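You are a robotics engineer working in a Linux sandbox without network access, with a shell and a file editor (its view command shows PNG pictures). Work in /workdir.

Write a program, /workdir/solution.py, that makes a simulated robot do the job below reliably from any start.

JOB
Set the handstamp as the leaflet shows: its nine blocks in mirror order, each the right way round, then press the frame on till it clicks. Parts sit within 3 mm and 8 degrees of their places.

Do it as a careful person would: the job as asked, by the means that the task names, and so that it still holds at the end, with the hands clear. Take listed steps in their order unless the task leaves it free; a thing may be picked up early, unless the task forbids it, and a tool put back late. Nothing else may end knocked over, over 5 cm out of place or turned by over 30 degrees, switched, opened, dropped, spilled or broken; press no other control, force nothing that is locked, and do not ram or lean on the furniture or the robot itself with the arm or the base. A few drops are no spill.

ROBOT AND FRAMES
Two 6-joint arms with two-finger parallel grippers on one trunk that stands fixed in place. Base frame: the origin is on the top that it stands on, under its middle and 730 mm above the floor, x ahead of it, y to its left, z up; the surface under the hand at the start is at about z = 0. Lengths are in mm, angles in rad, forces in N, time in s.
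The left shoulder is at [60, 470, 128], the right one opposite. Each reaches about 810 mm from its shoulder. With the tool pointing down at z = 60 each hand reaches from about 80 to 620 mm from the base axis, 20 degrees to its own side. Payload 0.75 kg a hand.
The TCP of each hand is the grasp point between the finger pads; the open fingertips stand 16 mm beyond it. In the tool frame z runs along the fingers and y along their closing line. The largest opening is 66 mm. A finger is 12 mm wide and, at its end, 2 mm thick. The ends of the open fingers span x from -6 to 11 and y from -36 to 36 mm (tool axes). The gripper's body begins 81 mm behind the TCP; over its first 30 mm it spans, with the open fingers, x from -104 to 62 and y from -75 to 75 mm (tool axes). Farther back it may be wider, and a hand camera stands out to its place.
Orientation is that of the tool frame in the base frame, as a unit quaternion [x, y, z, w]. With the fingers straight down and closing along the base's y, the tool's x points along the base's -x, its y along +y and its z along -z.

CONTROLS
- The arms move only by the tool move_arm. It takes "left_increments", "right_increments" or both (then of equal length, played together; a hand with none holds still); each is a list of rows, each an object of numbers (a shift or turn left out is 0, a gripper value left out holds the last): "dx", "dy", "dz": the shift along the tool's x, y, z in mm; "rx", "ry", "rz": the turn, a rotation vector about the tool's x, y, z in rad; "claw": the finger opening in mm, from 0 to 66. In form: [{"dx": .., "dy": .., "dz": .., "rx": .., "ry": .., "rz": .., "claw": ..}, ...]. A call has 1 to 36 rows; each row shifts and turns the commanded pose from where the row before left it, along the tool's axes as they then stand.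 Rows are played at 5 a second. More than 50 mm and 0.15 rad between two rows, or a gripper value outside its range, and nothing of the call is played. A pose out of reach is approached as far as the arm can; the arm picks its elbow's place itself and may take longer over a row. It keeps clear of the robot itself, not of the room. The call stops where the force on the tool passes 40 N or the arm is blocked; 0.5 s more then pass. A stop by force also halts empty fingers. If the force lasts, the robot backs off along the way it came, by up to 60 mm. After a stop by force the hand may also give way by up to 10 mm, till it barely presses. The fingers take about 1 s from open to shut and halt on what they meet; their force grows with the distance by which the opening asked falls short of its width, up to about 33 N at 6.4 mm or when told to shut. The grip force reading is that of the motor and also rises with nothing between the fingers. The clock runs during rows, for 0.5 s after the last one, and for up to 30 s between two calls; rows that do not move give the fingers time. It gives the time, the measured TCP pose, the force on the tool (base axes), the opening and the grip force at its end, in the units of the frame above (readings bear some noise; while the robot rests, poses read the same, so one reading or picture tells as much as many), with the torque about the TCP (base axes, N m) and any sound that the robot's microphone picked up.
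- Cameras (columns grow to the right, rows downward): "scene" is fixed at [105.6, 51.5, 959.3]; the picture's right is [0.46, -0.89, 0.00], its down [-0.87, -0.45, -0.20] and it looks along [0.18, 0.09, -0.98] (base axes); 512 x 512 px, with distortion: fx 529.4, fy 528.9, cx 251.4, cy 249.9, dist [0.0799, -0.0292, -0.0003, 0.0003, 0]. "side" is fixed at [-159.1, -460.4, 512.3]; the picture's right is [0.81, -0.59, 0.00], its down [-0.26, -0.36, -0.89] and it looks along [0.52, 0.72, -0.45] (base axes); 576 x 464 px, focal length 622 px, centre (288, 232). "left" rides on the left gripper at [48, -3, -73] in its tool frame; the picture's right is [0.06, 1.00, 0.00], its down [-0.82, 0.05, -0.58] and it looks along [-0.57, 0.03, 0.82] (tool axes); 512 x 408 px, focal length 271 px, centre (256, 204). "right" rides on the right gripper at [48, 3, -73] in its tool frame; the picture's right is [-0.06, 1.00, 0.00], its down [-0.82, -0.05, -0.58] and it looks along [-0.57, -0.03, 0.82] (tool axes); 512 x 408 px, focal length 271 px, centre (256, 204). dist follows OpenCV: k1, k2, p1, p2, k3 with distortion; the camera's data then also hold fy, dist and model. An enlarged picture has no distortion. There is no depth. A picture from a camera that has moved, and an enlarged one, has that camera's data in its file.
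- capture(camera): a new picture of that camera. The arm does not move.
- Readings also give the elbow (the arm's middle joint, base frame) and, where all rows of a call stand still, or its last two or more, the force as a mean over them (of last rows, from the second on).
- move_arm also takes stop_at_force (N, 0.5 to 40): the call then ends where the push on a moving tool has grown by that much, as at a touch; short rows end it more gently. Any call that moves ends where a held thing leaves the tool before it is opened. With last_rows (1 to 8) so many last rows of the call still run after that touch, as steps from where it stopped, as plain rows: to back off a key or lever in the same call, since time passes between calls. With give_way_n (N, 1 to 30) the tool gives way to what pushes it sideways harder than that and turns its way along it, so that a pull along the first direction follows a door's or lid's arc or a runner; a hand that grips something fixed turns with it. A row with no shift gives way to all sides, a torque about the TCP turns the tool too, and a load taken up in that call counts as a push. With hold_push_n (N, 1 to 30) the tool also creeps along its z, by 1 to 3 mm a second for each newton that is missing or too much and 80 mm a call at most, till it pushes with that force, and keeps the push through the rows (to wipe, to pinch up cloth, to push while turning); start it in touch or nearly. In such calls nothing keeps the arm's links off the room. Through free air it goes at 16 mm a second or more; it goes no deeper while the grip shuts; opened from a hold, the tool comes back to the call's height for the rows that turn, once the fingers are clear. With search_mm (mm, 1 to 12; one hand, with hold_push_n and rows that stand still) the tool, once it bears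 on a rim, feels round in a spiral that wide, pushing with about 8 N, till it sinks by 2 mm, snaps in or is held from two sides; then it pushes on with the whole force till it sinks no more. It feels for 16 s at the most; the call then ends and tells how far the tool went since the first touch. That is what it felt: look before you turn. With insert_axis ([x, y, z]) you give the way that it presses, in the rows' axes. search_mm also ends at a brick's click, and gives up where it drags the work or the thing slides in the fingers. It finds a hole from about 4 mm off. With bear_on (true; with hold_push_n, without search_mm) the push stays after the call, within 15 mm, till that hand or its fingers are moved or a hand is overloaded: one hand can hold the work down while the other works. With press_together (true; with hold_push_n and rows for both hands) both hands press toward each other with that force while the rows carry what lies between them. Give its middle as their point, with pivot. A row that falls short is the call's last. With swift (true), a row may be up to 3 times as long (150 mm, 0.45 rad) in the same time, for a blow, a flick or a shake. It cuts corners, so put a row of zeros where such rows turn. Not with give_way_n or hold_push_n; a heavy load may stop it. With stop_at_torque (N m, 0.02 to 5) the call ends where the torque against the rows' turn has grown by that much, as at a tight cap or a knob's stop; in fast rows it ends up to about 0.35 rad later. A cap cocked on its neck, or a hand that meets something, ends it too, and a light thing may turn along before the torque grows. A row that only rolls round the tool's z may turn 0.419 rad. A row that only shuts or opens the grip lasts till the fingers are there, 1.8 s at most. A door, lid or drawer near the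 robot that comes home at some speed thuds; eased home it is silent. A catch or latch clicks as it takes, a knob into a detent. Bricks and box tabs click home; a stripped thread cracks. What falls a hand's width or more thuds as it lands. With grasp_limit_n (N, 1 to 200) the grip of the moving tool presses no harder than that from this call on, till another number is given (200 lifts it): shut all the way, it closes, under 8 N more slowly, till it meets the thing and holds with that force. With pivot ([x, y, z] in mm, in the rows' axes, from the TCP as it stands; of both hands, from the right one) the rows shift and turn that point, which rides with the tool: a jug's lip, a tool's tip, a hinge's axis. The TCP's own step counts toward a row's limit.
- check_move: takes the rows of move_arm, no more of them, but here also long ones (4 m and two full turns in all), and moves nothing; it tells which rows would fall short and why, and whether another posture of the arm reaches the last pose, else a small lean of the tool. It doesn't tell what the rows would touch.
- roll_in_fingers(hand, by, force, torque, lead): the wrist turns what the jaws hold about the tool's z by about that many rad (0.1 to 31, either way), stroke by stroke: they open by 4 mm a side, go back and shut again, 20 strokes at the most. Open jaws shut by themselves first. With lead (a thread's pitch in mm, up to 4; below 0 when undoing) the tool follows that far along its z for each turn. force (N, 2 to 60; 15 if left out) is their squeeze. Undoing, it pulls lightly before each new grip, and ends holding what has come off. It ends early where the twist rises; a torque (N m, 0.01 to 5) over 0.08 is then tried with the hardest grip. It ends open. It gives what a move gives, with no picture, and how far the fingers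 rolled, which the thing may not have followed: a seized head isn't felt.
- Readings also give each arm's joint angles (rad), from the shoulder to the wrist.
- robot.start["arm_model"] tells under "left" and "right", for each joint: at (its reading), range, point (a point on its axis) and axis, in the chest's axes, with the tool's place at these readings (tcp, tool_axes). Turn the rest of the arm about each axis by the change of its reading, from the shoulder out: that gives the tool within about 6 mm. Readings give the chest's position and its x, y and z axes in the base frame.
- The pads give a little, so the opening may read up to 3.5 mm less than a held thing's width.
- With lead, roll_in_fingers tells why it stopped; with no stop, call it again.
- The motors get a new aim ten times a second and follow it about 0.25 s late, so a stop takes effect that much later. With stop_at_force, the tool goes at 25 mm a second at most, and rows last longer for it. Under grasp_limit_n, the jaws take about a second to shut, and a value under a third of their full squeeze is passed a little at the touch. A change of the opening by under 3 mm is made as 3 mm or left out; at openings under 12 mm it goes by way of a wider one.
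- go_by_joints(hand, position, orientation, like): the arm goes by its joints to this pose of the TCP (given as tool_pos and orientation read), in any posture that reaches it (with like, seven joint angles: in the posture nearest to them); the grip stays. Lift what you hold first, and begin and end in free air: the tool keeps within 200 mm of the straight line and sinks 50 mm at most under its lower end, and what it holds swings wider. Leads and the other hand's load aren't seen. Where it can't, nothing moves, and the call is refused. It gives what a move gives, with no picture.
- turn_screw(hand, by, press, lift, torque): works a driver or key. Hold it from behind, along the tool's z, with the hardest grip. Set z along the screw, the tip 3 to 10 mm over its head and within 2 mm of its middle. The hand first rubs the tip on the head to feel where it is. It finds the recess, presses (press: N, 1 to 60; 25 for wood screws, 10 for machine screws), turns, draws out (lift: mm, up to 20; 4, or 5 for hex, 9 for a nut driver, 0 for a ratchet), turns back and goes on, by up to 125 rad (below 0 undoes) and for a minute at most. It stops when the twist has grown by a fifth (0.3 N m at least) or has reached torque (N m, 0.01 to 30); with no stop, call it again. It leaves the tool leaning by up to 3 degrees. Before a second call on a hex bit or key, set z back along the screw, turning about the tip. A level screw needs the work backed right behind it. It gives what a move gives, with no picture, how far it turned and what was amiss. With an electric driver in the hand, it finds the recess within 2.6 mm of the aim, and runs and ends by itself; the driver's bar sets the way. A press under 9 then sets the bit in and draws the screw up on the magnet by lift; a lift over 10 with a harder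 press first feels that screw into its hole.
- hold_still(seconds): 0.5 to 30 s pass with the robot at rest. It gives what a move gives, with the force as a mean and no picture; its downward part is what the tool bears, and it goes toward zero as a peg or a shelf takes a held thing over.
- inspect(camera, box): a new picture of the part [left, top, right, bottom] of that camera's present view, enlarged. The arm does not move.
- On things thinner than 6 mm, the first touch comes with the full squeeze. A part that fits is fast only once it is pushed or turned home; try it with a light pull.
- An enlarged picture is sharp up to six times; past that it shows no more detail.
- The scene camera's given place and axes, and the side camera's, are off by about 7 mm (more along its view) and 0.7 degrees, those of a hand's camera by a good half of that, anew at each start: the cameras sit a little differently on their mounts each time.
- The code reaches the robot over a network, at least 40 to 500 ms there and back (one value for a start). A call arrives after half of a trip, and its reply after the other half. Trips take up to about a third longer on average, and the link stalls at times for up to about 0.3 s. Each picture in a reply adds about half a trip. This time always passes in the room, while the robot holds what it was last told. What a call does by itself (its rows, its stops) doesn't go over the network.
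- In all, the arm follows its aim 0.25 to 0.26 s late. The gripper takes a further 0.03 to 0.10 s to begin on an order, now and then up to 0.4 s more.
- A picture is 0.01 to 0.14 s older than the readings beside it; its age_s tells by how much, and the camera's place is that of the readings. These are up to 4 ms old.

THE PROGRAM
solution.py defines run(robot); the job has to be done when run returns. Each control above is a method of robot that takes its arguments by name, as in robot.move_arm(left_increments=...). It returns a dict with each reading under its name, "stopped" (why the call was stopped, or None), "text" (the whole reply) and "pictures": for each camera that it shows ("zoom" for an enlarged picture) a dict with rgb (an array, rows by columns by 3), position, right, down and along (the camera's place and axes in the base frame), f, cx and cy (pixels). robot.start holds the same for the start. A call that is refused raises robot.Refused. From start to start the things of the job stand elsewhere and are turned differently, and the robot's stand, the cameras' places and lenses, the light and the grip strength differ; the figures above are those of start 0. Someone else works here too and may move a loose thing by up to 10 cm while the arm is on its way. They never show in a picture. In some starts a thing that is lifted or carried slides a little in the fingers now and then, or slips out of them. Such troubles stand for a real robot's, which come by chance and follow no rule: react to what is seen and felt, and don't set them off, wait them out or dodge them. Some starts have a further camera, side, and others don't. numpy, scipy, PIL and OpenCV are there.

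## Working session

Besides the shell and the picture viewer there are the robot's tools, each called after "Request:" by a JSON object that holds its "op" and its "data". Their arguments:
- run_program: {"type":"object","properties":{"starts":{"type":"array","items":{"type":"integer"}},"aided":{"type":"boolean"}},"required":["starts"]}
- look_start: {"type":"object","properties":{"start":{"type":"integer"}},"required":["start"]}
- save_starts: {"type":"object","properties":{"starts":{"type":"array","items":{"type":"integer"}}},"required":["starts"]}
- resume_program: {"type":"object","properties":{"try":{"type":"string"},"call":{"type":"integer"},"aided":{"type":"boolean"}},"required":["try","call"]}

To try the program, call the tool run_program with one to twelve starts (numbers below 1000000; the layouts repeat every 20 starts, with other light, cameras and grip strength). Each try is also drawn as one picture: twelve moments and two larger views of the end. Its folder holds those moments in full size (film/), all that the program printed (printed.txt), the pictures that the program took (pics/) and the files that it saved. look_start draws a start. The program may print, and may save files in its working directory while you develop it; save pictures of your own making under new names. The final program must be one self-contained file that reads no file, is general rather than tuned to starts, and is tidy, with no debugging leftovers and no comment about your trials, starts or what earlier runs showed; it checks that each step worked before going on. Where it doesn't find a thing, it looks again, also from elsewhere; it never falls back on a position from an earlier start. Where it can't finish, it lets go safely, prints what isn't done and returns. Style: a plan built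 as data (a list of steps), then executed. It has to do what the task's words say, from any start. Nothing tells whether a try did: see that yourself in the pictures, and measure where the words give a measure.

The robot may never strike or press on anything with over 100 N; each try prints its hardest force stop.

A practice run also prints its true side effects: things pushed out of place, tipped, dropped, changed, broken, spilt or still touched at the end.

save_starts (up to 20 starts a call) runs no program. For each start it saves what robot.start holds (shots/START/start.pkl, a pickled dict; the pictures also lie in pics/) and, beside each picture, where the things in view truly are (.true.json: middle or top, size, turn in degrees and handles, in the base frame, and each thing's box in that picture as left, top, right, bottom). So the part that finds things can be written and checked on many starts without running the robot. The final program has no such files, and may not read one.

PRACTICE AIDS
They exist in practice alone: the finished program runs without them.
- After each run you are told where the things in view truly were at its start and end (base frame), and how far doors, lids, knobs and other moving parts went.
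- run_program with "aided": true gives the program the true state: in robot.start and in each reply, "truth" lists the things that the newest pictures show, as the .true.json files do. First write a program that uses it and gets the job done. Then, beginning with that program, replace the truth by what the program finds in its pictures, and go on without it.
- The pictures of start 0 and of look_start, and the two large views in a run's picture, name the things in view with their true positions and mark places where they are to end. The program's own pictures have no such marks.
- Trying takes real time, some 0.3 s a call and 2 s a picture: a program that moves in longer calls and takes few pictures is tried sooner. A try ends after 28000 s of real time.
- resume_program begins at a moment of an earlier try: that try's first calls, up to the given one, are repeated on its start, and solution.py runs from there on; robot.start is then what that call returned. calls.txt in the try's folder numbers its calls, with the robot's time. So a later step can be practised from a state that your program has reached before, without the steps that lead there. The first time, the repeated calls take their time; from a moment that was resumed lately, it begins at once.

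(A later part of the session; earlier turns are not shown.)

View /workdir/v/a.png

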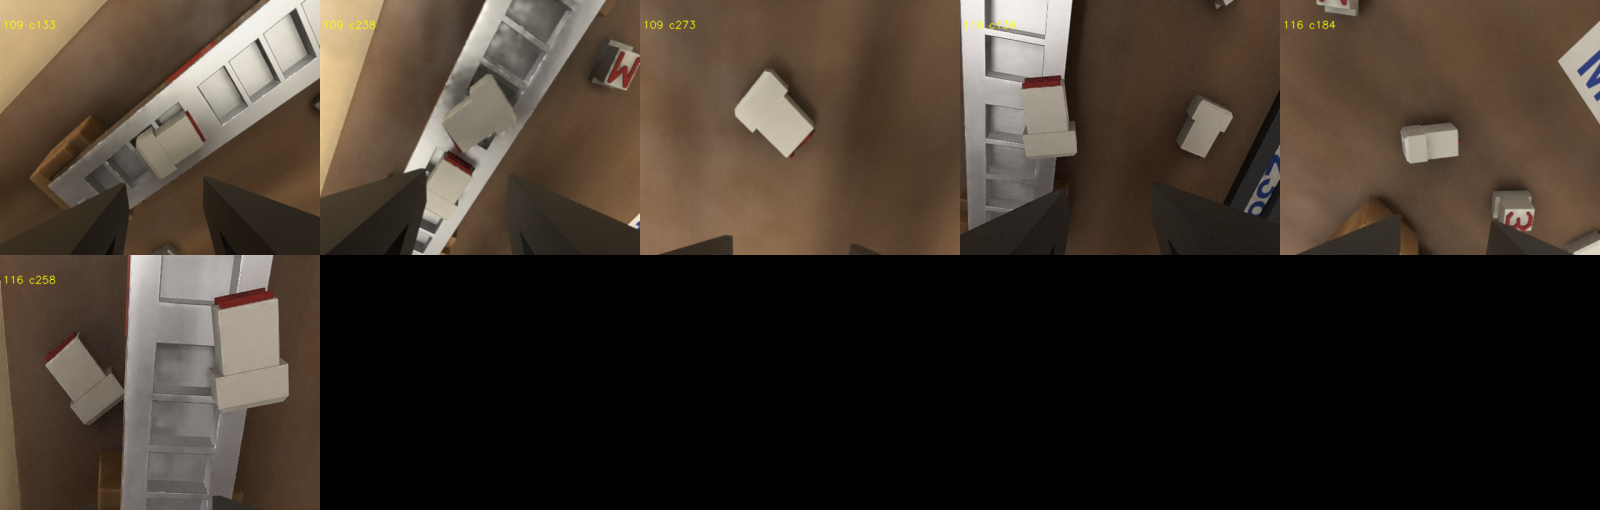

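```bash
cd /workdir && wc -l src/*.py && cat build.py && cat src/a_geom.py src/b_models.py
```

```text
  110 src/a_geom.py
  264 src/b_models.py
  185 src/c_fit.py
  255 src/d_arm.py
  178 src/e_find.py
  563 src/f_job.py
   35 src/g_plan.py
 1590 total
import glob,sys,pickle,zlib,base64,numpy as np
src="\n\n".join(open(f).read().strip("\n")+"\n" for f in sorted(glob.glob('/workdir/src/*.py')))
if 'final' not in sys.argv:
    hooks=open('/workdir/hooks.py').read()+"".join(open(f).read() for f in sys.argv[1:] if f.endswith('.py'))
    blob=''
    for a in sys.argv[1:]:
        if ':' in a:
            run,call=a.split(':');d=glob.glob(f'/workdir/runs/{run}*')[0]
            start=pickle.load(open(d+'/replies.pkl','rb'))[2]
            for p in start['pictures'].values(): p['rgb']=np.zeros_like(p['rgb'])
            blob=base64.b64encode(zlib.compress(pickle.dumps((start,pickle.load(open(d+'/state%04d.pkl'%int(call),'rb')),int(call))))).decode()
    src+="\nHOOKS = %r\nRESUME = %r\n"%(hooks,blob)+open('/workdir/debug.py').read()
compile(src,'solution.py','exec')
open('/workdir/solution.py','w').write(src)
"""Sets the handstamp to print MINT 47238 and presses its retaining frame on.

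The scene camera finds the parts roughly. Every grasp and every insertion is then steered
with the hand's own camera, by fitting edge models of the parts to its pictures.
Lengths are in mm, poses are 4x4 matrices in the base frame.
"""
import collections
import copy
import itertools

import cv2
import numpy as np
from scipy.ndimage import gaussian_filter1d
from scipy.spatial.transform import Rotation


class Setback(Exception):
    """A step did not work out."""


# ---------------------------------------------------------------- poses


def rot(vector):
    return Rotation.from_rotvec(np.array(vector, float)).as_matrix()


def rotvec(matrix):
    return Rotation.from_matrix(matrix[:3, :3]).as_rotvec()


def pose(place=(0, 0, 0), turn=None):
    T = np.eye(4)
    T[:3, 3] = place
    if turn is not None:
        T[:3, :3] = turn
    return T


def shift(x=0.0, y=0.0, z=0.0):
    return pose((x, y, z))


def spin(yaw):
    return pose(turn=rot((0, 0, yaw)))


def inv(T):
    return pose(-T[:3, :3].T @ T[:3, 3], T[:3, :3].T)


def apply(T, points):
    return np.asarray(points, float) @ T[:3, :3].T + T[:3, 3]


def about(point, turn):
    """A turn about a point."""
    return pose(point, rot(turn)) @ pose(np.negative(point))


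def gap(T, goal):
    """The shift and the turn, in base axes, that bring a pose to the goal."""
    return np.r_[goal[:3, 3] - T[:3, 3], rotvec(goal[:3, :3] @ T[:3, :3].T)]


def yaw_of(T):
    return np.arctan2(T[1, 0], T[0, 0])


def lean_of(T):
    return np.arccos(T[2, 2].clip(-1, 1))


def levelled(T):
    return pose(T[:3, 3]) @ spin(yaw_of(T))


def at_height(T, z):
    return shift(z=z - T[2, 3]) @ T


def around(T, half, low=0.0, high=0.0):
    """The corners of a box about a pose."""
    return apply(T, grid((-half[0], half[0]), (-half[1], half[1]), (low, high)))


def wrap(angle):
    return (angle + np.pi) % (2 * np.pi) - np.pi


def unit(v):
    return v / (np.linalg.norm(v, axis=-1, keepdims=True) + 1e-12)


def norm(v):
    return float(np.linalg.norm(v))


def grid(*axes):
    """All combinations of the given values, one to a row."""
    return np.stack(np.meshgrid(*axes, indexing="ij"), -1).reshape(-1, len(axes)).astype(float)


def span(half, step):
    return np.arange(-half, half + step / 2, step)


UP = np.array([0.0, 0.0, 1.0])
DOWNWARD = pose(turn=np.diag([-1.0, 1.0, -1.0]))

# ---------------------------------------------------------------- models of the parts

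TEXT = "MINT47238"
BOARD, BOARD_Z = (360.0, 120.0), 10.0

# A block's origin is the middle of its sole; y points to the top of its glyph.
FOOT = (6.0, 9.5, 8.2)
STEM = (6.0, 7.42, 23.6)
STEM_ROUNDING = 0.47
GLYPH_TOP = 25.1
STROKE = 0.84
W, H = 3.95, 5.63
LOOP = [(1.94, 0), (W, 1.76), (W, 3.87), (1.94, H), (-1.94, H), (-W, 3.87), (-W, 1.76), (-1.94, 0), (1.94, 0)]
GLYPHS = {
    "M": [[(-W, -H), (-W, H), (0, -0.75), (W, H), (W, -H)]],
    "I": [[(-2.5, H), (2.5, H)], [(0, H), (0, -H)], [(-2.5, -H), (2.5, -H)]],
    "N": [[(-W, H), (-W, -H), (W, H), (W, -H)]],
    "T": [[(-W, H), (W, H)], [(0, H), (0, -H)]],
    "4": [[(-1.98, -H), (-1.98, H), (W, -2.5), (-W, -2.5)]],
    "7": [[(W, H), (-W, H), (1.32, -H)]],
    "2": [[(W, 3.9), (1.97, H), (-1.97, H), (-W, 3.9), (-W, 1.8), (W, -H), (-W, -H)]],
    "3": [[(3.9, 4.2), (2.1, H), (-2, H), (-3.8, 3.95), (-3.8, 1.7), (-2.04, 0.1), (0.7, 0.15)],
          [(-2.04, 0.1), (-W, -1.66), (-W, -3.9), (-2, -H), (2.06, -H), (3.9, -4.2)]],
    "8": [LOOP, [(x, -y) for x, y in LOOP]],
    "K": [[(W, H), (W, -H)], [(-W, H), (3.85, -0.94)], [(1.37, 1.18), (-W, -H)]],
    "A": [[(-W, -H), (0, H), (W, -H)], [(-2.57, -2.25), (2.57, -2.25)]],
    "6": [[(-2.3, H), (0.42, H), (W, 1.95), (W, -3.83), (1.96, -H), (-1.96, -H), (-W, -3.83),
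           (-W, -0.92), (-1.91, 0.97), (W, 0.97)]],
}
SAME_BOTH_WAYS = "IN8"

# The holder's origin is the middle of its top face; x runs to the right as seen from its red mark.
HOLDER_Z = 60.0
HOLDER = (88.75, 18.0, 11.0)
POCKET = (6.5, 10.0, 8.0)
POCKET_X = {glyph: 63.75 - 15.0 * k - 7.5 * (k > 3) for k, glyph in enumerate(TEXT)}
ROW_TOP = GLYPH_TOP - POCKET[2]
PIN_X, PIN_RADIUS, PIN_TOP = 80.75, 3.0, 8.0
CRADLE = (95.5, 25.0)
CRADLE_TOP = -6.0
BOARD_ON_HOLDER = shift(0, 60, BOARD_Z - HOLDER_Z)

# The frame's origin is the middle of its underside.
FRAME = (88.75, 18.0, 8.5)
WINDOW = (71.25, 8.0)
FRAME_ROUNDING = 0.3
FRAME_REST = 2.0

# A finger in the tool's axes: its end, and how each face leans for a mm back from the end.
TIP_Z = 16.0
TIP_X = (-1.8, 7.85)
TIP_THICKNESS = 1.73
LEAN = {"far": 0.348, "near": 0.25, "inner": 0.094, "outer": 0.385}

# The colour that falls off from the inside of an edge to its outside; ANY takes every contrast.
ANY, RED, PALE, DARK, GREY = (0, 0, 0), (1, -2, 1), (0, 0, 1.7), (-0.6, -0.6, -0.6), (-1.5, 0, 1.5)
EDGE = np.dtype([("at", float, 3), ("way", float, 3), ("a", float, 3), ("b", float, 3),
                 ("cue", float, 3), ("rounding", float), ("crease", float), ("weight", float)])


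def edge_points(at, way, a, b, cue=ANY, rounding=0.0, crease=0.0, weight=1.0):
    """Points on an edge between faces with normals a and b.

    The edge counts as an outline, and with the share `crease` also where both faces show.
    """
    edges = np.zeros(len(at), EDGE)
    for name, value in zip(EDGE.names, (at, way, a, b, cue, rounding, crease, weight)):
        edges[name] = value
    return edges


def line(start, end, a, b, step=1.0, trim=1.0, **kind):
    start, end = np.array(start, float), np.array(end, float)
    length, way = norm(end - start), unit(end - start)
    along = np.linspace(trim, length - trim, max(2, round((length - 2 * trim) / step) + 1))
    return edge_points(start + along[:, None] * way, way, a, b, **kind)


def corners(half):
    x, y = half[:2]
    return [((x, y), (0, 1, 0)), ((-x, y), (-1, 0, 0)), ((-x, -y), (0, -1, 0)), ((x, -y), (1, 0, 0))]


def rim(half, z, facing, x=0.0, hollow=False, **kind):
    """The four level edges of a box, or of an opening, whose level face looks up (1) or down (-1)."""
    c = corners(half)
    return np.concatenate([
        line((c[i][0][0] + x, c[i][0][1], z), (c[i - 3][0][0] + x, c[i - 3][0][1], z),
             np.multiply(c[i][1], -1 if hollow else 1), facing * UP, **kind) for i in range(4)])


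def posts(half, z0, z1, **kind):
    c = corners(half)
    return np.concatenate([line((*c[i][0], z0), (*c[i][0], z1), c[i][1], c[i - 1][1], **kind)
                           for i in range(4)])


def box(low, high):
    """A convex solid: rows (normal, offset), with normal . point <= offset inside."""
    return np.c_[np.vstack([np.eye(3), -np.eye(3)]), np.r_[high, np.negative(low)]]


def slab(half, z0, z1, x=0.0, y=0.0):
    return box((x - half[0], y - half[1], z0), (x + half[0], y + half[1], z1))


def placed(T, solids, grow=0.0):
    out = []
    for solid in solids:
        normals = solid[:, :3] @ T[:3, :3].T
        out.append(np.c_[normals, solid[:, 3] + normals @ T[:3, 3] + grow])
    return out


def room_at(points, solids):
    """How far each point at least is from the solids."""
    return np.min([(points @ solid[:, :3].T - solid[:, 3]).max(1) for solid in solids], 0)


def hidden(eye, points, solids):
    """Which of the points lie behind or in one of the solids."""
    out = np.zeros(len(points), bool)
    for solid in solids:
        rate = (points - eye) @ solid[:, :3].T
        t = (solid[:, 3] - solid[:, :3] @ eye) / np.where(abs(rate) < 1e-9, 1e-9, rate)
        enter = np.where(rate <= -1e-9, t, 0).max(1)
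        out |= enter < np.where(rate > -1e-9, t, 1).min(1).clip(max=1)
    return out


def stroke_distance(glyph, xy):
    best = np.full(xy.shape[:-1], np.inf)
    for stroke in GLYPHS[glyph]:
        for p, q in zip(np.array(stroke[:-1], float), np.array(stroke[1:], float)):
            t = ((xy - p) @ (q - p) / ((q - p) @ (q - p))).clip(0, 1)
            best = np.minimum(best, np.linalg.norm(xy - p - t[..., None] * (q - p), axis=-1))
    return best


def glyph_edges(glyph):
    spine, out = [], []
    around = np.arange(10) * np.pi / 5 + 0.3
    for stroke in GLYPHS[glyph]:
        stroke = np.array(stroke, float)
        for p, q in zip(stroke[:-1], stroke[1:]):
            count = max(2, round(norm(q - p) / 0.8))
            for t, side in grid((np.arange(count) + 0.5) / count, (-1, 1)):
                spine.append(p + t * (q - p))
                out.append(side * unit(q - p)[::-1] * (-1, 1))
        for p in stroke:
            spine += [p] * len(around)
            out += list(np.c_[np.cos(around), np.sin(around)])
    spine, out = np.array(spine), np.array(out)
    free = stroke_distance(glyph, spine + out * (STROKE + 0.7)) > STROKE + 0.68
    at, out = (spine + out * STROKE)[free], np.pad(out[free], ((0, 0), (0, 1)))
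    return np.concatenate([
        edge_points(np.c_[at, np.full(len(at), z)], np.cross(UP, out), out, facing * UP, cue=RED, weight=0.6)
        for z, facing in ((GLYPH_TOP, 1), (STEM[2], -1))])


class Model:
    """Edges to look for, the solids that hide them, and the point that the fit turns about."""

    def __init__(self, edges, solids=(), middle=(0, 0, 0), blend=0.0):
        self.edges, self.solids = np.concatenate(edges), list(solids)
        self.middle, self.blend = np.array(middle, float), blend


BLOCK_SOLIDS = [slab(FOOT, 0, FOOT[2]), slab(STEM, 0, STEM[2])]
HOLDER_SOLIDS = [slab(CRADLE, -HOLDER_Z, CRADLE_TOP), slab(HOLDER, -HOLDER[2], 0)]
ROW_SOLIDS = [slab(STEM, 0, STEM[2] - POCKET[2], x) for x in POCKET_X.values()]


def block_model(glyph, cue):
    edges = [rim(FOOT, 0, -1, cue=cue), rim(FOOT, FOOT[2], 1, cue=cue), posts(FOOT, 0, FOOT[2], cue=cue),
             rim(STEM, STEM[2], 1, cue=cue, rounding=STEM_ROUNDING),
             posts(STEM, FOOT[2], STEM[2], cue=cue, rounding=STEM_ROUNDING)]
    return Model(edges + ([glyph_edges(glyph)] if glyph else []), BLOCK_SOLIDS, (0, 0, 15))


def glyph_model(glyph):
    return Model([glyph_edges(glyph)], BLOCK_SOLIDS, (0, 0, GLYPH_TOP))


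def row_edges(glyphs):
    """The tops of these blocks as they stand in the holder."""
    edges = []
    for glyph in glyphs:
        edges += [glyph_edges(glyph), rim(STEM, STEM[2], 1, cue=PALE, rounding=STEM_ROUNDING)]
        for part in edges[-2:]:
            part["at"] += (POCKET_X[glyph], 0, -POCKET[2])
    return edges


def row_model():
    return Model(row_edges(TEXT), ROW_SOLIDS, (0, 0, ROW_TOP))


def holder_model(filled=(), cue=ANY, pockets=True, sides=False, glyphs=()):
    """The holder with blocks in the filled pockets: its top's outline, and whichever other edges are asked for."""
    edges = [rim(HOLDER, 0, 1, step=1.5, cue=cue, crease=0.3), *row_edges(glyphs)]
    edges += [rim(POCKET, 0, 1, x, hollow=True, crease=0.4)
              for glyph, x in POCKET_X.items() if pockets and glyph not in filled]
    edges += [line((-55, y, -HOLDER[2]), (55, y, -HOLDER[2]), (0, np.sign(y), 0), -UP, step=3.0, cue=cue)
              for y in (HOLDER[1], -HOLDER[1]) if pockets or sides]
    solids = [slab((PIN_RADIUS + 0.5,) * 2, 0, PIN_TOP + 0.5, x) for x in (-PIN_X, PIN_X)]
    solids += [slab(STEM, 0, STEM[2] - POCKET[2], POCKET_X[glyph]) if glyph in glyphs else
               slab(np.add(STEM, 1), 0, ROW_TOP + 1, POCKET_X[glyph]) for glyph in filled]
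    return Model(edges, solids, blend=0.2 * pockets)


FRAME_SOLIDS = [
    *(slab((FRAME[0] - 1, (FRAME[1] - WINDOW[1]) / 2), 0, FRAME[2], y=s * (FRAME[1] + WINDOW[1]) / 2) for s in (1, -1)),
    *(slab(((FRAME[0] - WINDOW[0]) / 2, FRAME[1] - 1), 0, FRAME[2], x=s * (FRAME[0] + WINDOW[0]) / 2) for s in (1, -1))]


def frame_model():
    edges = []
    for z, facing in ((0, -1), (FRAME[2], 1)):
        edges += [rim(FRAME, z, facing, step=1.5, trim=4.0, rounding=FRAME_ROUNDING, crease=0.4),
                  rim(WINDOW, z, facing, hollow=True, step=1.5, rounding=FRAME_ROUNDING, crease=0.4)]
    return Model(edges, FRAME_SOLIDS, (0, 0, FRAME[2] / 2))


def finger_solids(opening):
    def face(normal, point):
        normal = unit(np.array(normal, float))
        return np.r_[normal, normal @ point]

    solids = []
    for side in (1, -1):
        y = side * opening / 2
        solids.append(np.array([
            face((0, 0, 1), (0, 0, TIP_Z)), face((0, 0, -1), (0, 0, -60)),
            face((-1, 0, LEAN["far"]), (TIP_X[0], 0, TIP_Z)), face((1, 0, LEAN["near"]), (TIP_X[1], 0, TIP_Z)),
            face((0, -side, -LEAN["inner"]), (0, y, TIP_Z)),
            face((0, side, LEAN["outer"]), (0, y + side * TIP_THICKNESS, TIP_Z))]))
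    return solids


def hand_points(opening):
    """Points on the outside of the fingers, the camera and the gripper's body."""
    back, across, side, outer = grid(np.arange(0, 64, 3), np.linspace(0, 1, 5), (-1, 1), (0, 1)).T
    x = (1 - across) * (TIP_X[0] - LEAN["far"] * back) + across * (TIP_X[1] + LEAN["near"] * back)
    y = side * (opening / 2 + np.where(outer, TIP_THICKNESS + LEAN["outer"] * back, LEAN["inner"] * back))
    body = grid(np.linspace(-104, 62, 15), np.linspace(-75, 75, 13), (-81, -111))
    camera = grid((32, 48, 64), (-18, 0, 18), (-66,))
    return np.vstack([np.c_[x, y, TIP_Z - back], camera, body])


def finger_model(opening):
    edges = []
    for side in (1, -1):
        y = side * opening / 2
        far, near = np.array([TIP_X[0], y, TIP_Z]), np.array([TIP_X[1], y, TIP_Z])
        outer, inward = near + (0, side * TIP_THICKNESS, 0), (0, -side, 0)
        edges += [
            line(far, near, inward, UP, step=0.5, cue=DARK),
            line(far, far + 22 * np.array([-LEAN["far"], side * LEAN["inner"], -1]),
                 inward, (-1, 0, LEAN["far"]), cue=DARK),
            line(outer, outer + 18 * np.array([LEAN["near"], side * LEAN["outer"], -1]),
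                 (1, 0, LEAN["near"]), (0, side, LEAN["outer"]), cue=DARK)]
    return Model(edges, middle=(0, 0, TIP_Z))
```

```bash
cd /workdir && cat src/c_fit.py src/d_arm.py
```

```text
# ---------------------------------------------------------------- pictures and model fitting


class Shot:
    """A picture without distortion, and its camera."""

    def __init__(self, picture):
        self.image = np.asarray(picture["rgb"], np.float32)
        axes = np.c_[picture["right"], picture["down"], picture["along"]]
        self.pose = pose(picture["position"], Rotation.from_matrix(axes).as_matrix())
        self.f, self.centre = picture["f"], np.array([picture["cx"], picture["cy"]])
        self.size = np.array(self.image.shape[1::-1])

    @property
    def eye(self):
        return self.pose[:3, 3]

    def pixel(self, points):
        local = apply(inv(self.pose), points)
        return self.f * local[..., :2] / np.maximum(local[..., 2:], 1.0) + self.centre

    def on_plane(self, pixels, T):
        """Where the rays of these pixels meet the xy plane of pose T, in T's axes."""
        flat = (np.asarray(pixels, float) - self.centre) / self.f
        rays = np.concatenate([flat, np.ones_like(flat[..., :1])], -1) @ (T[:3, :3].T @ self.pose[:3, :3]).T
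        eye = apply(inv(T), self.eye)
        return eye - rays * (eye[2] / rays[..., 2:])

    def at_level(self, T, z):
        """The level pose at this height that shows in the same place as T."""
        return shift(*self.on_plane(self.pixel(T[:3, 3]), shift(z=z))[:2], z) @ spin(yaw_of(T))

    def shows(self, pixels, margin=0.0):
        return ((pixels > margin) & (pixels < self.size - margin)).all(-1)

    def scale(self, point):
        """Pixels to the mm at that point."""
        return self.f / max(apply(inv(self.pose), point)[2], 1.0)

    def read(self, pixels, image=None):
        pixels = (pixels - 0.5).astype(np.float32)
        return cv2.remap(self.image if image is None else image, pixels[..., 0], pixels[..., 1],
                         cv2.INTER_LINEAR, borderMode=cv2.BORDER_REPLICATE)

    def flatten(self, T, xs, ys, image=None):
        """The picture laid on the xy plane of pose T, indexed [x, y], and where it shows that plane."""
        pixels = self.pixel(apply(T, grid(xs, ys, [0]))).reshape(len(xs), len(ys), 2)
        return self.read(pixels, image), self.shows(pixels)


def redness(rgb):
    log = np.log(rgb + 12.0)
    return log[..., 0] - 2 * log[..., 1] + log[..., 2]


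def contrast(slope, cue, colour):
    """How strong an edge is, given the slope of the colour from its inside to its outside."""
    strength = np.where(cue.any(-1), -(slope * cue).sum(-1), np.linalg.norm(slope, axis=-1))
    return np.maximum(strength, 0) / (colour.mean(-1) + 25)


def edges_in_view(shot, model, T, screens=(), margin=3.0):
    """The model's edge points that the picture should show, with their outward ways in the picture."""
    edges, eye = model.edges.copy(), apply(inv(T), shot.eye)
    sight = unit(eye - edges["at"])
    fa, fb = (sight * edges["a"]).sum(1), (sight * edges["b"]).sum(1)
    outline, crease = fa * fb < 0, (fa > 0) & (fb > 0)
    edges["weight"] *= np.where(outline, 1.0, crease * edges["crease"])
    edges["cue"][crease] = ANY
    outward = unit(edges["a"] * abs(fb)[:, None] + edges["b"] * abs(fa)[:, None])
    keep = (edges["weight"] > 0) & ~hidden(eye, edges["at"], placed(np.eye(4), model.solids, -0.05))
    edges["at"] += edges["rounding"][:, None] * (outward - edges["a"] - edges["b"])
    points = apply(T, edges["at"])
    pixels = shot.pixel(points)
    keep &= shot.shows(pixels, margin) & ~hidden(shot.eye, points, screens)
    edges, points, pixels, outward = edges[keep], points[keep], pixels[keep], outward[keep]
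    along = shot.pixel(points + 0.5 * edges["way"] @ T[:3, :3].T) - pixels
    across = unit(along[:, ::-1] * (-1, 1))
    flip = ((shot.pixel(points + 0.5 * outward @ T[:3, :3].T) - pixels) * across).sum(1) < 0
    across[flip] *= -1
    keep = np.linalg.norm(along, axis=1) > 0.08 * shot.scale(apply(T, model.middle))
    return edges[keep], pixels[keep], along[keep], across[keep]


class Sighting:
    """For each edge point in view, the strongest few edges of the picture within reach (mm) of it."""

    def __init__(self, shot, model, T, screens, reach):
        self.shot = shot
        self.edges, self.pixels, along, self.across = edges_in_view(shot, model, T, screens)
        if not len(self.edges):
            return
        depth = apply(inv(shot.pose) @ T, self.edges["at"])[:, 2]
        self.scale = shot.f / depth
        scale = np.median(self.scale)
        steps = span(np.ceil(reach * scale) + 5, 0.5)
        lines = self.pixels[:, None] + self.across[:, None] * steps[:, None]
        colour = np.mean([shot.read(lines + t * along[:, None]) for t in span(1, 0.5)], 0)
        slope = 2 * gaussian_filter1d(colour, 1.5, axis=1, order=1)
        strength = contrast(slope, self.edges["cue"][:, None], colour)
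        if model.blend:
            strength = gaussian_filter1d(strength, 2 * max(model.blend * scale, 1.0), axis=1)
        before, here, after = strength[:, :-2], strength[:, 1:-1], strength[:, 2:]
        peaks = np.where((here > before) & (here >= after) & (abs(steps[1:-1]) < steps[-1] - 2), here, 0)
        exact = steps[1:-1] + 0.25 * (before - after) / np.minimum(before - 2 * here + after, -1e-9)
        best = np.argsort(-peaks, axis=1)[:, :4]
        self.offsets, peaks = np.take_along_axis(exact, best, 1), np.take_along_axis(peaks, best, 1)
        relative = peaks / (peaks[:, :1] + 1e-9)
        self.trust = ((peaks - 0.008) / (peaks + 0.03)).clip(0) * np.sqrt(relative)

    def misses(self, T, width):
        """Each point's distance (mm) to its likeliest edge, and the trust in that match."""
        moved = ((self.shot.pixel(apply(T, self.edges["at"])) - self.pixels) * self.across).sum(1)
        miss = (self.offsets - moved[:, None]) / self.scale[:, None]
        width = np.maximum(width, 0.6 / self.scale)[:, None]
        trust = self.trust / (1 + (miss / width) ** 2) ** 2
        rows, best = np.arange(len(miss)), trust.argmax(1)
        return miss[rows, best], trust[rows, best]

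    def rates(self, T, middle):
        """How far each point moves across its edge (mm) for a shift and a turn of the part."""
        camera = inv(self.shot.pose) @ T
        local = apply(camera, self.edges["at"])
        way = np.c_[self.across, -(self.across * local[:, :2]).sum(1) / local[:, 2]] @ camera[:3, :3]
        return np.c_[way, np.cross(self.edges["at"] - middle, way)]


class Fit:
    """A fitted pose, the share of its edge points that were found, and their number."""

    def __init__(self, T, found=0.0, count=0, red=0.0):
        self.pose, self.found, self.count, self.red = T, found, count, red


def fit(shots, model, guess, slack, reaches, screens=(), start=None, middle=None):
    """Fits the model's pose to the pictures.

    slack holds how far it may plausibly lie from the guess: along and about the model's x, y and z.
    """
    middle = model.middle if middle is None else np.array(middle, float)
    stiffness = np.diag(1 / np.square(slack))
    T = guess if start is None else start
    for reach in reaches:
        sightings = [s for s in (Sighting(shot, model, T, screens, reach) for shot in shots) if len(s.edges)]
        if not sightings:
            return Fit(guess)
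        for width in reach * np.array([0.8, 0.6, 0.45, 0.35]):
            off = inv(T) @ guess
            normal, pull = stiffness.copy(), stiffness @ np.r_[apply(off, middle) - middle, rotvec(off)]
            for s in sightings:
                miss, trust = s.misses(T, width)
                rates = s.rates(T, middle)
                weight = trust * s.edges["weight"] / (0.15 ** 2 + (0.5 / s.scale) ** 2 + (0.3 * width) ** 2)
                normal += rates.T @ (rates * weight[:, None])
                pull += rates.T @ (weight * miss)
            step = np.linalg.solve(normal, pull)
            T = T @ pose(step[:3]) @ about(middle, step[3:])
    found = np.concatenate([s.misses(T, 0.3)[1] for s in sightings]) > 0.15
    red = (np.concatenate([s.edges["cue"] for s in sightings]) == RED).all(1)
    return Fit(T, found.mean(), int(found.sum()), found[red].mean() if red.any() else 0.0)


def sweep(shot, model, guess, shifts, turns=(0.0,), screens=(), blur=0.6, most=260, axis=UP):
    """Of the guess shifted and turned in all these ways (in its own axes), the pose that fits best."""
    middle = apply(guess, model.middle)
    sigma = max(blur * shot.scale(middle), 0.8)
    smooth = cv2.GaussianBlur(shot.image, (0, 0), sigma)
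    by_row, by_column = (g * sigma for g in np.gradient(smooth, axis=(0, 1)))
    best, best_score = guess, -1.0
    for turn in turns:
        T = guess @ about(model.middle, np.multiply(axis, turn))
        edges, _, _, across = edges_in_view(shot, model, T, screens)
        if not len(edges):
            continue
        some = np.linspace(0, len(edges) - 1, min(most, len(edges))).astype(int)
        edges, across = edges[some], across[some].astype(np.float32)
        for part in np.array_split(shifts @ guess[:3, :3].T, len(shifts) // 1500 + 1):
            pixels = shot.pixel(apply(T, edges["at"]) + part[:, None])
            slope = shot.read(pixels, by_column) * across[:, :1] + shot.read(pixels, by_row) * across[:, 1:]
            strength = contrast(slope, edges["cue"].astype(np.float32), shot.read(pixels, smooth))
            scores = (strength / (strength + 0.08) * shot.shows(pixels)).mean(1)
            if scores.max() > best_score:
                best, best_score = pose(part[scores.argmax()]) @ T, scores.max()
    return best

# ---------------------------------------------------------------- the robot


class Link:
    """Calls the robot's controls and keeps the newest readings."""

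    def __init__(self, robot):
        self.robot, self.readings, self.sounds = robot, robot.start, []

    def call(self, control, **arguments):
        self.readings = getattr(self.robot, control)(**arguments)
        self.sounds.append(str(self.readings.get("heard", "")))
        return self.readings


class Camera:
    def __init__(self, robot, name):
        self.robot, self.name = robot, name
        self.first = Shot(robot.start["pictures"][name])

    def take(self, points=None, at=None):
        """A picture of the whole view, or an enlarged one of these points for the camera at that pose."""
        view = copy.copy(self.first)
        view.pose = view.pose if at is None else at
        pixels = np.array([(0, 0), view.size]) if points is None else view.pixel(points).clip(0, view.size)
        low, high = pixels.min(0), pixels.max(0)
        size = np.round(view.size * ((high - low + 6) / view.size).max().clip(0.17, 1.0))
        corner = np.round((low + high - size) / 2).clip(0, view.size - size)
        box = [int(v) for v in (*corner, *(corner + size))]
        return Shot(self.robot.inspect(camera=self.name, box=box)["pictures"]["zoom"])


class Chain:
    """The kinematics of one arm."""

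    JOINTS = [0, 1, 3, 4, 5, 6]
    SWING = 1.324   # how far inward the first joint may aim, so that the arm keeps clear of the trunk

    def __init__(self, start, side):
        model = start["arm_model"][side]
        chest = pose(start["chest position"], np.transpose(start["chest axes"]))
        self.zero, self.limits = (np.array(model[key])[self.JOINTS] for key in ("at", "range"))
        self.points = apply(chest, model["point"])[self.JOINTS]
        self.axes = unit(np.array(model["axis"])[self.JOINTS] @ chest[:3, :3].T)
        self.tool = chest @ pose(model["tcp"], Rotation.from_matrix(np.transpose(model["tool_axes"])).as_matrix())
        self.shoulder = self.points[1]

    def forward(self, joints):
        """The tool's pose, and its rates of shift and turn for each joint."""
        T, axes, points = np.eye(4), [], []
        for axis, point, turn in zip(self.axes, self.points, Rotation.from_rotvec(
                self.axes * (joints - self.zero)[:, None]).as_matrix()):
            axes.append(T[:3, :3] @ axis)
            points.append(apply(T, point))
            T = T @ pose(point - turn @ point, turn)
        T = T @ self.tool
        return T, np.vstack([np.cross(axes, T[:3, 3] - points).T, np.transpose(axes)])

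    def inverse(self, goal, joints):
        """The joints nearest to the given ones that reach the goal, or None."""
        for _ in range(40):
            T, rates = self.forward(joints)
            step = np.linalg.lstsq(rates, gap(T, goal), rcond=None)[0]
            joints = joints + step * min(1.0, 0.3 / (abs(step).max() + 1e-12))
            joints[2] = max(joints[2], 0.1)
            if abs(step).max() < 1e-6:
                return joints
        return None

    def allows(self, joints, margin):
        room = np.ptp(self.limits, axis=1) / 2 - margin
        return joints is not None and (abs(joints - self.limits.mean(1)) < room).all()

    def posture(self, goal, margin=0.04):
        """The joints for a hand that points about downward, or None where the arm cannot stand so."""
        out = goal[:2, 3] - self.shoulder[:2]
        joints = self.inverse(goal, np.array([np.arctan2(out[1], out[0]) * self.axes[0, 2], 0.3, 1.0, 0, 1.8, 0]))
        if joints is None:
            return None
        joints[5] = wrap(joints[5])
        return joints if self.allows(joints, margin) and joints[2] > 10 * margin else None

    def solve(self, goal, joints):
        """The joints for the goal, the short way round if the wrist's range has room for that."""
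        near = self.inverse(goal, joints)
        joints = near if self.allows(near, 0.0) else self.posture(goal, 0.0)
        if joints is None:
            raise Setback("a place is out of reach")
        return np.r_[min(joints[0], self.SWING), joints[1:]]

    def eased(self, goal, pivot):
        """The goal, leaning about this point of the tool by as little as the first joint's swing calls for."""
        for lean in np.arange(0, 0.07, 0.005):
            leaning = about(apply(goal, pivot), (0, lean, 0)) @ goal
            joints = self.posture(leaning, 0.0)
            if joints is None or joints[0] < self.SWING:
                break
        return leaning


class Arm:
    """One arm with its gripper and camera.

    Each joint follows its command only once that leads by some amount, which differs with the
    direction. The arm learns these leads as it moves, and adds them to its commands.
    """

    SIDEWAYS = np.array([True, False, False, True, False, True])

    def __init__(self, link, side):
        self.link, self.side = link, side
        self.camera = Camera(link.robot, side)
        # The given kinematics go with the readings; the others, and the camera's mount, are corrected from pictures.
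        self.given, self.chain = Chain(link.readings, side), Chain(link.readings, side)
        self.mount = inv(self.tool_as_read) @ self.camera.first.pose
        slack, sag = np.array([4, 18, 10, 5, 7, 5]) / 1000, np.array([0, 14, 8, 0, 0, 0]) / 1000
        self.leads = np.array([-slack - sag, slack - sag])
        self.command, self.aimed = None, None

    def reading(self, name):
        return self.link.readings[f"{self.side}_{name}"]

    @property
    def opening(self):
        return self.reading("grip_width")

    @property
    def push(self):
        return self.reading("ft_force")[2]

    @property
    def tool_as_read(self):
        return pose(self.reading("tool_pos"), Rotation.from_quat(self.reading("orientation")).as_matrix())

    @property
    def joints(self):
        """The joint angles, made finer with the help of the tool's pose."""
        joints = np.array(self.reading("joint angles"))[Chain.JOINTS]
        T, rates = self.given.forward(joints)
        weight = np.repeat([0.015, 1.0], 3)
        return joints + np.linalg.lstsq(np.vstack([rates * weight[:, None], np.eye(6)]),
                                        np.r_[gap(T, self.tool_as_read) * weight, np.zeros(6)], rcond=None)[0]

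    @property
    def tool(self):
        return self.chain.forward(self.joints)[0]

    def look(self, points=None):
        shot = self.camera.take(points, self.tool @ self.mount)
        shot.pose = self.tool @ self.mount
        return shot

    @property
    def fingers(self):
        return placed(self.tool, finger_solids(self.opening), 0.7)

    def true_up(self, seen, known):
        """Corrects the joints' zeros by a thing of known pose; gives the pose at which it shows then."""
        tool, rates = self.chain.forward(self.joints)
        doubt, spread = np.array([12, 12, 1.5, 0.012, 0.012, 0.01]), np.array([8, 8, 12, 35, 35, 90]) / 1000
        self.chain.zero -= np.linalg.lstsq(
            np.vstack([rates / doubt[:, None], np.diag(1 / spread)]),
            np.r_[gap(tool, known @ inv(seen) @ tool) / doubt, np.zeros(6)], rcond=None)[0]
        return self.tool @ inv(tool) @ seen

    def anchor(self, lift=0.0):
        """Sets the command outright, so that it is known again."""
        self.command = shift(z=lift) @ self.tool_as_read
        self.link.call("go_by_joints", hand=self.side, position=self.command[:3, 3].tolist(),
                       orientation=Rotation.from_matrix(self.command[:3, :3]).as_quat().tolist())

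    def play(self, commands, claw=None, **options):
        """Commands these poses, a row for each where the limits allow; tells whether all were played."""
        rows = []
        for goal in commands:
            way = gap(self.command, goal)
            for left in range(int(max(norm(way[:3]) / 48, norm(way[3:]) / 0.145)) + 1, 0, -1):
                step = inv(self.command) @ goal
                # The robot takes shifts to a tenth of a mm and turns to a hundredth of a degree.
                move, turn = np.round(step[:3, 3] / left, 1), np.radians(np.round(np.degrees(rotvec(step) / left), 2))
                rows.append(dict(zip(("dx", "dy", "dz", "rx", "ry", "rz"), np.r_[move, turn].tolist())))
                self.command = self.command @ pose(move, rot(turn))
        if claw is not None:
            rows[0]["claw"] = float(claw)
        for first in range(0, len(rows), 36):
            reply = self.link.call("move_arm", **{f"{self.side}_increments": rows[first:first + 36]}, **options)
            if reply["stopped"] or "out of reach" in reply["text"]:
                self.anchor(10)
                return False
        return True

    def lead(self, ways):
        return self.leads.mean(0) + ways * (self.leads[1] - self.leads[0]) / 2

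    def follow(self, path, claw=None, gain=0.6):
        """Moves the joints along a path. Those that move the tool sideways are left free of pull at its end."""
        ways = np.sign(np.diff(path, axis=0)) * (np.ptp(path, axis=0) > 0.0015)
        commands = [path[0] + self.lead(0.8 * ways[0])]
        commands += [joints + self.lead(way) for joints, way in zip(path[1:], ways)]
        commands += [commands[-1], path[-1] + self.lead(ways[-1] * ~self.SIDEWAYS)]
        self.aimed = path[-1]
        if not self.play([self.given.forward(c)[0] for c in commands], claw):
            return False
        miss = (path[-1] - self.joints).clip(-0.015, 0.015)
        for joint in np.flatnonzero(ways[-1] * (path[-1] - path[0]) > 0.004):
            self.leads[int(ways[-1, joint] > 0), joint] += gain * miss[joint]
        return True

    def move(self, goal, claw=None, pace=35.0, learn=True):
        """Goes in a straight line to the goal, by so many mm a row."""
        first, start = self.joints, self.tool
        last = self.chain.solve(goal, first)
        way = goal[:3, 3] - start[:3, 3]
        count = int(1.3 * max(norm(way) / pace, abs(last - first)[[0, 5]].sum() / 0.14)) + 2
        path = [first]
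        for t in np.arange(1, count) / count:
            t -= 0.3 * np.sin(2 * np.pi * t) / (2 * np.pi)
            between = first + t * (last - first)
            T = pose(start[:3, 3] + t * way, self.chain.forward(between)[0][:3, :3])
            joints = self.chain.inverse(T, between)
            path.append(between if joints is None else joints)
        return self.follow(np.array(path + [last]), claw, 0.6 * learn)

    def approach(self, goal, height=10.0, side=(0, 1, 0)):
        """Comes down onto the goal a little from one side, with every joint arriving the same way each time."""
        last, above, below = (self.chain.solve(shift(z=z) @ goal, self.joints) for z in (0, height, -5))
        toward_side = side @ self.chain.forward(last)[1][:3] > 10
        ways = np.where(self.SIDEWAYS, 1.0 - 2 * toward_side, np.sign(below - last))
        first = last - ways * np.maximum(ways * (last - above), 0.009)
        for _ in range(3):
            self.follow(np.linspace(self.joints, first, 4))
            if (ways * (last - self.joints)).min() > 0.003:
                break
        return self.follow(np.linspace(first, last, 5), gain=0.5)

    def sink(self, depth, pace=2.5):
        """Carries on straight down after an approach."""
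        last = self.chain.solve(shift(z=-depth) @ self.chain.forward(self.aimed)[0], self.aimed)
        return self.follow(np.linspace(self.aimed, last, int(depth / pace) + 2), gain=0.0)

    def rise(self, height, pace=8.0, learn=True):
        return self.move(shift(z=height) @ self.tool, pace=pace, learn=learn)

    def grip(self, opening, force=200.0):
        self.play([self.command] * 4, opening, grasp_limit_n=force)

    def find_fingers(self):
        """Corrects the camera's pose so that the fingers show where the readings put them."""
        shot = self.look(apply(self.tool, grid((-12, 14), (-30, 30), (-6, TIP_Z))))
        tool, model = self.tool, finger_model(self.opening)
        rough = sweep(shot, model, tool, grid(span(14, 1), span(12, 1), span(14, 2)))
        seen = fit([shot], model, tool, (5, 5, 5, 0.007, 0.007, 0.007), (2.5, 1.5, 0.8, 0.5), start=rough)
        if seen.found > 0.8:
            self.mount = inv(seen.pose) @ shot.pose
        return seen.found > 0.8
```

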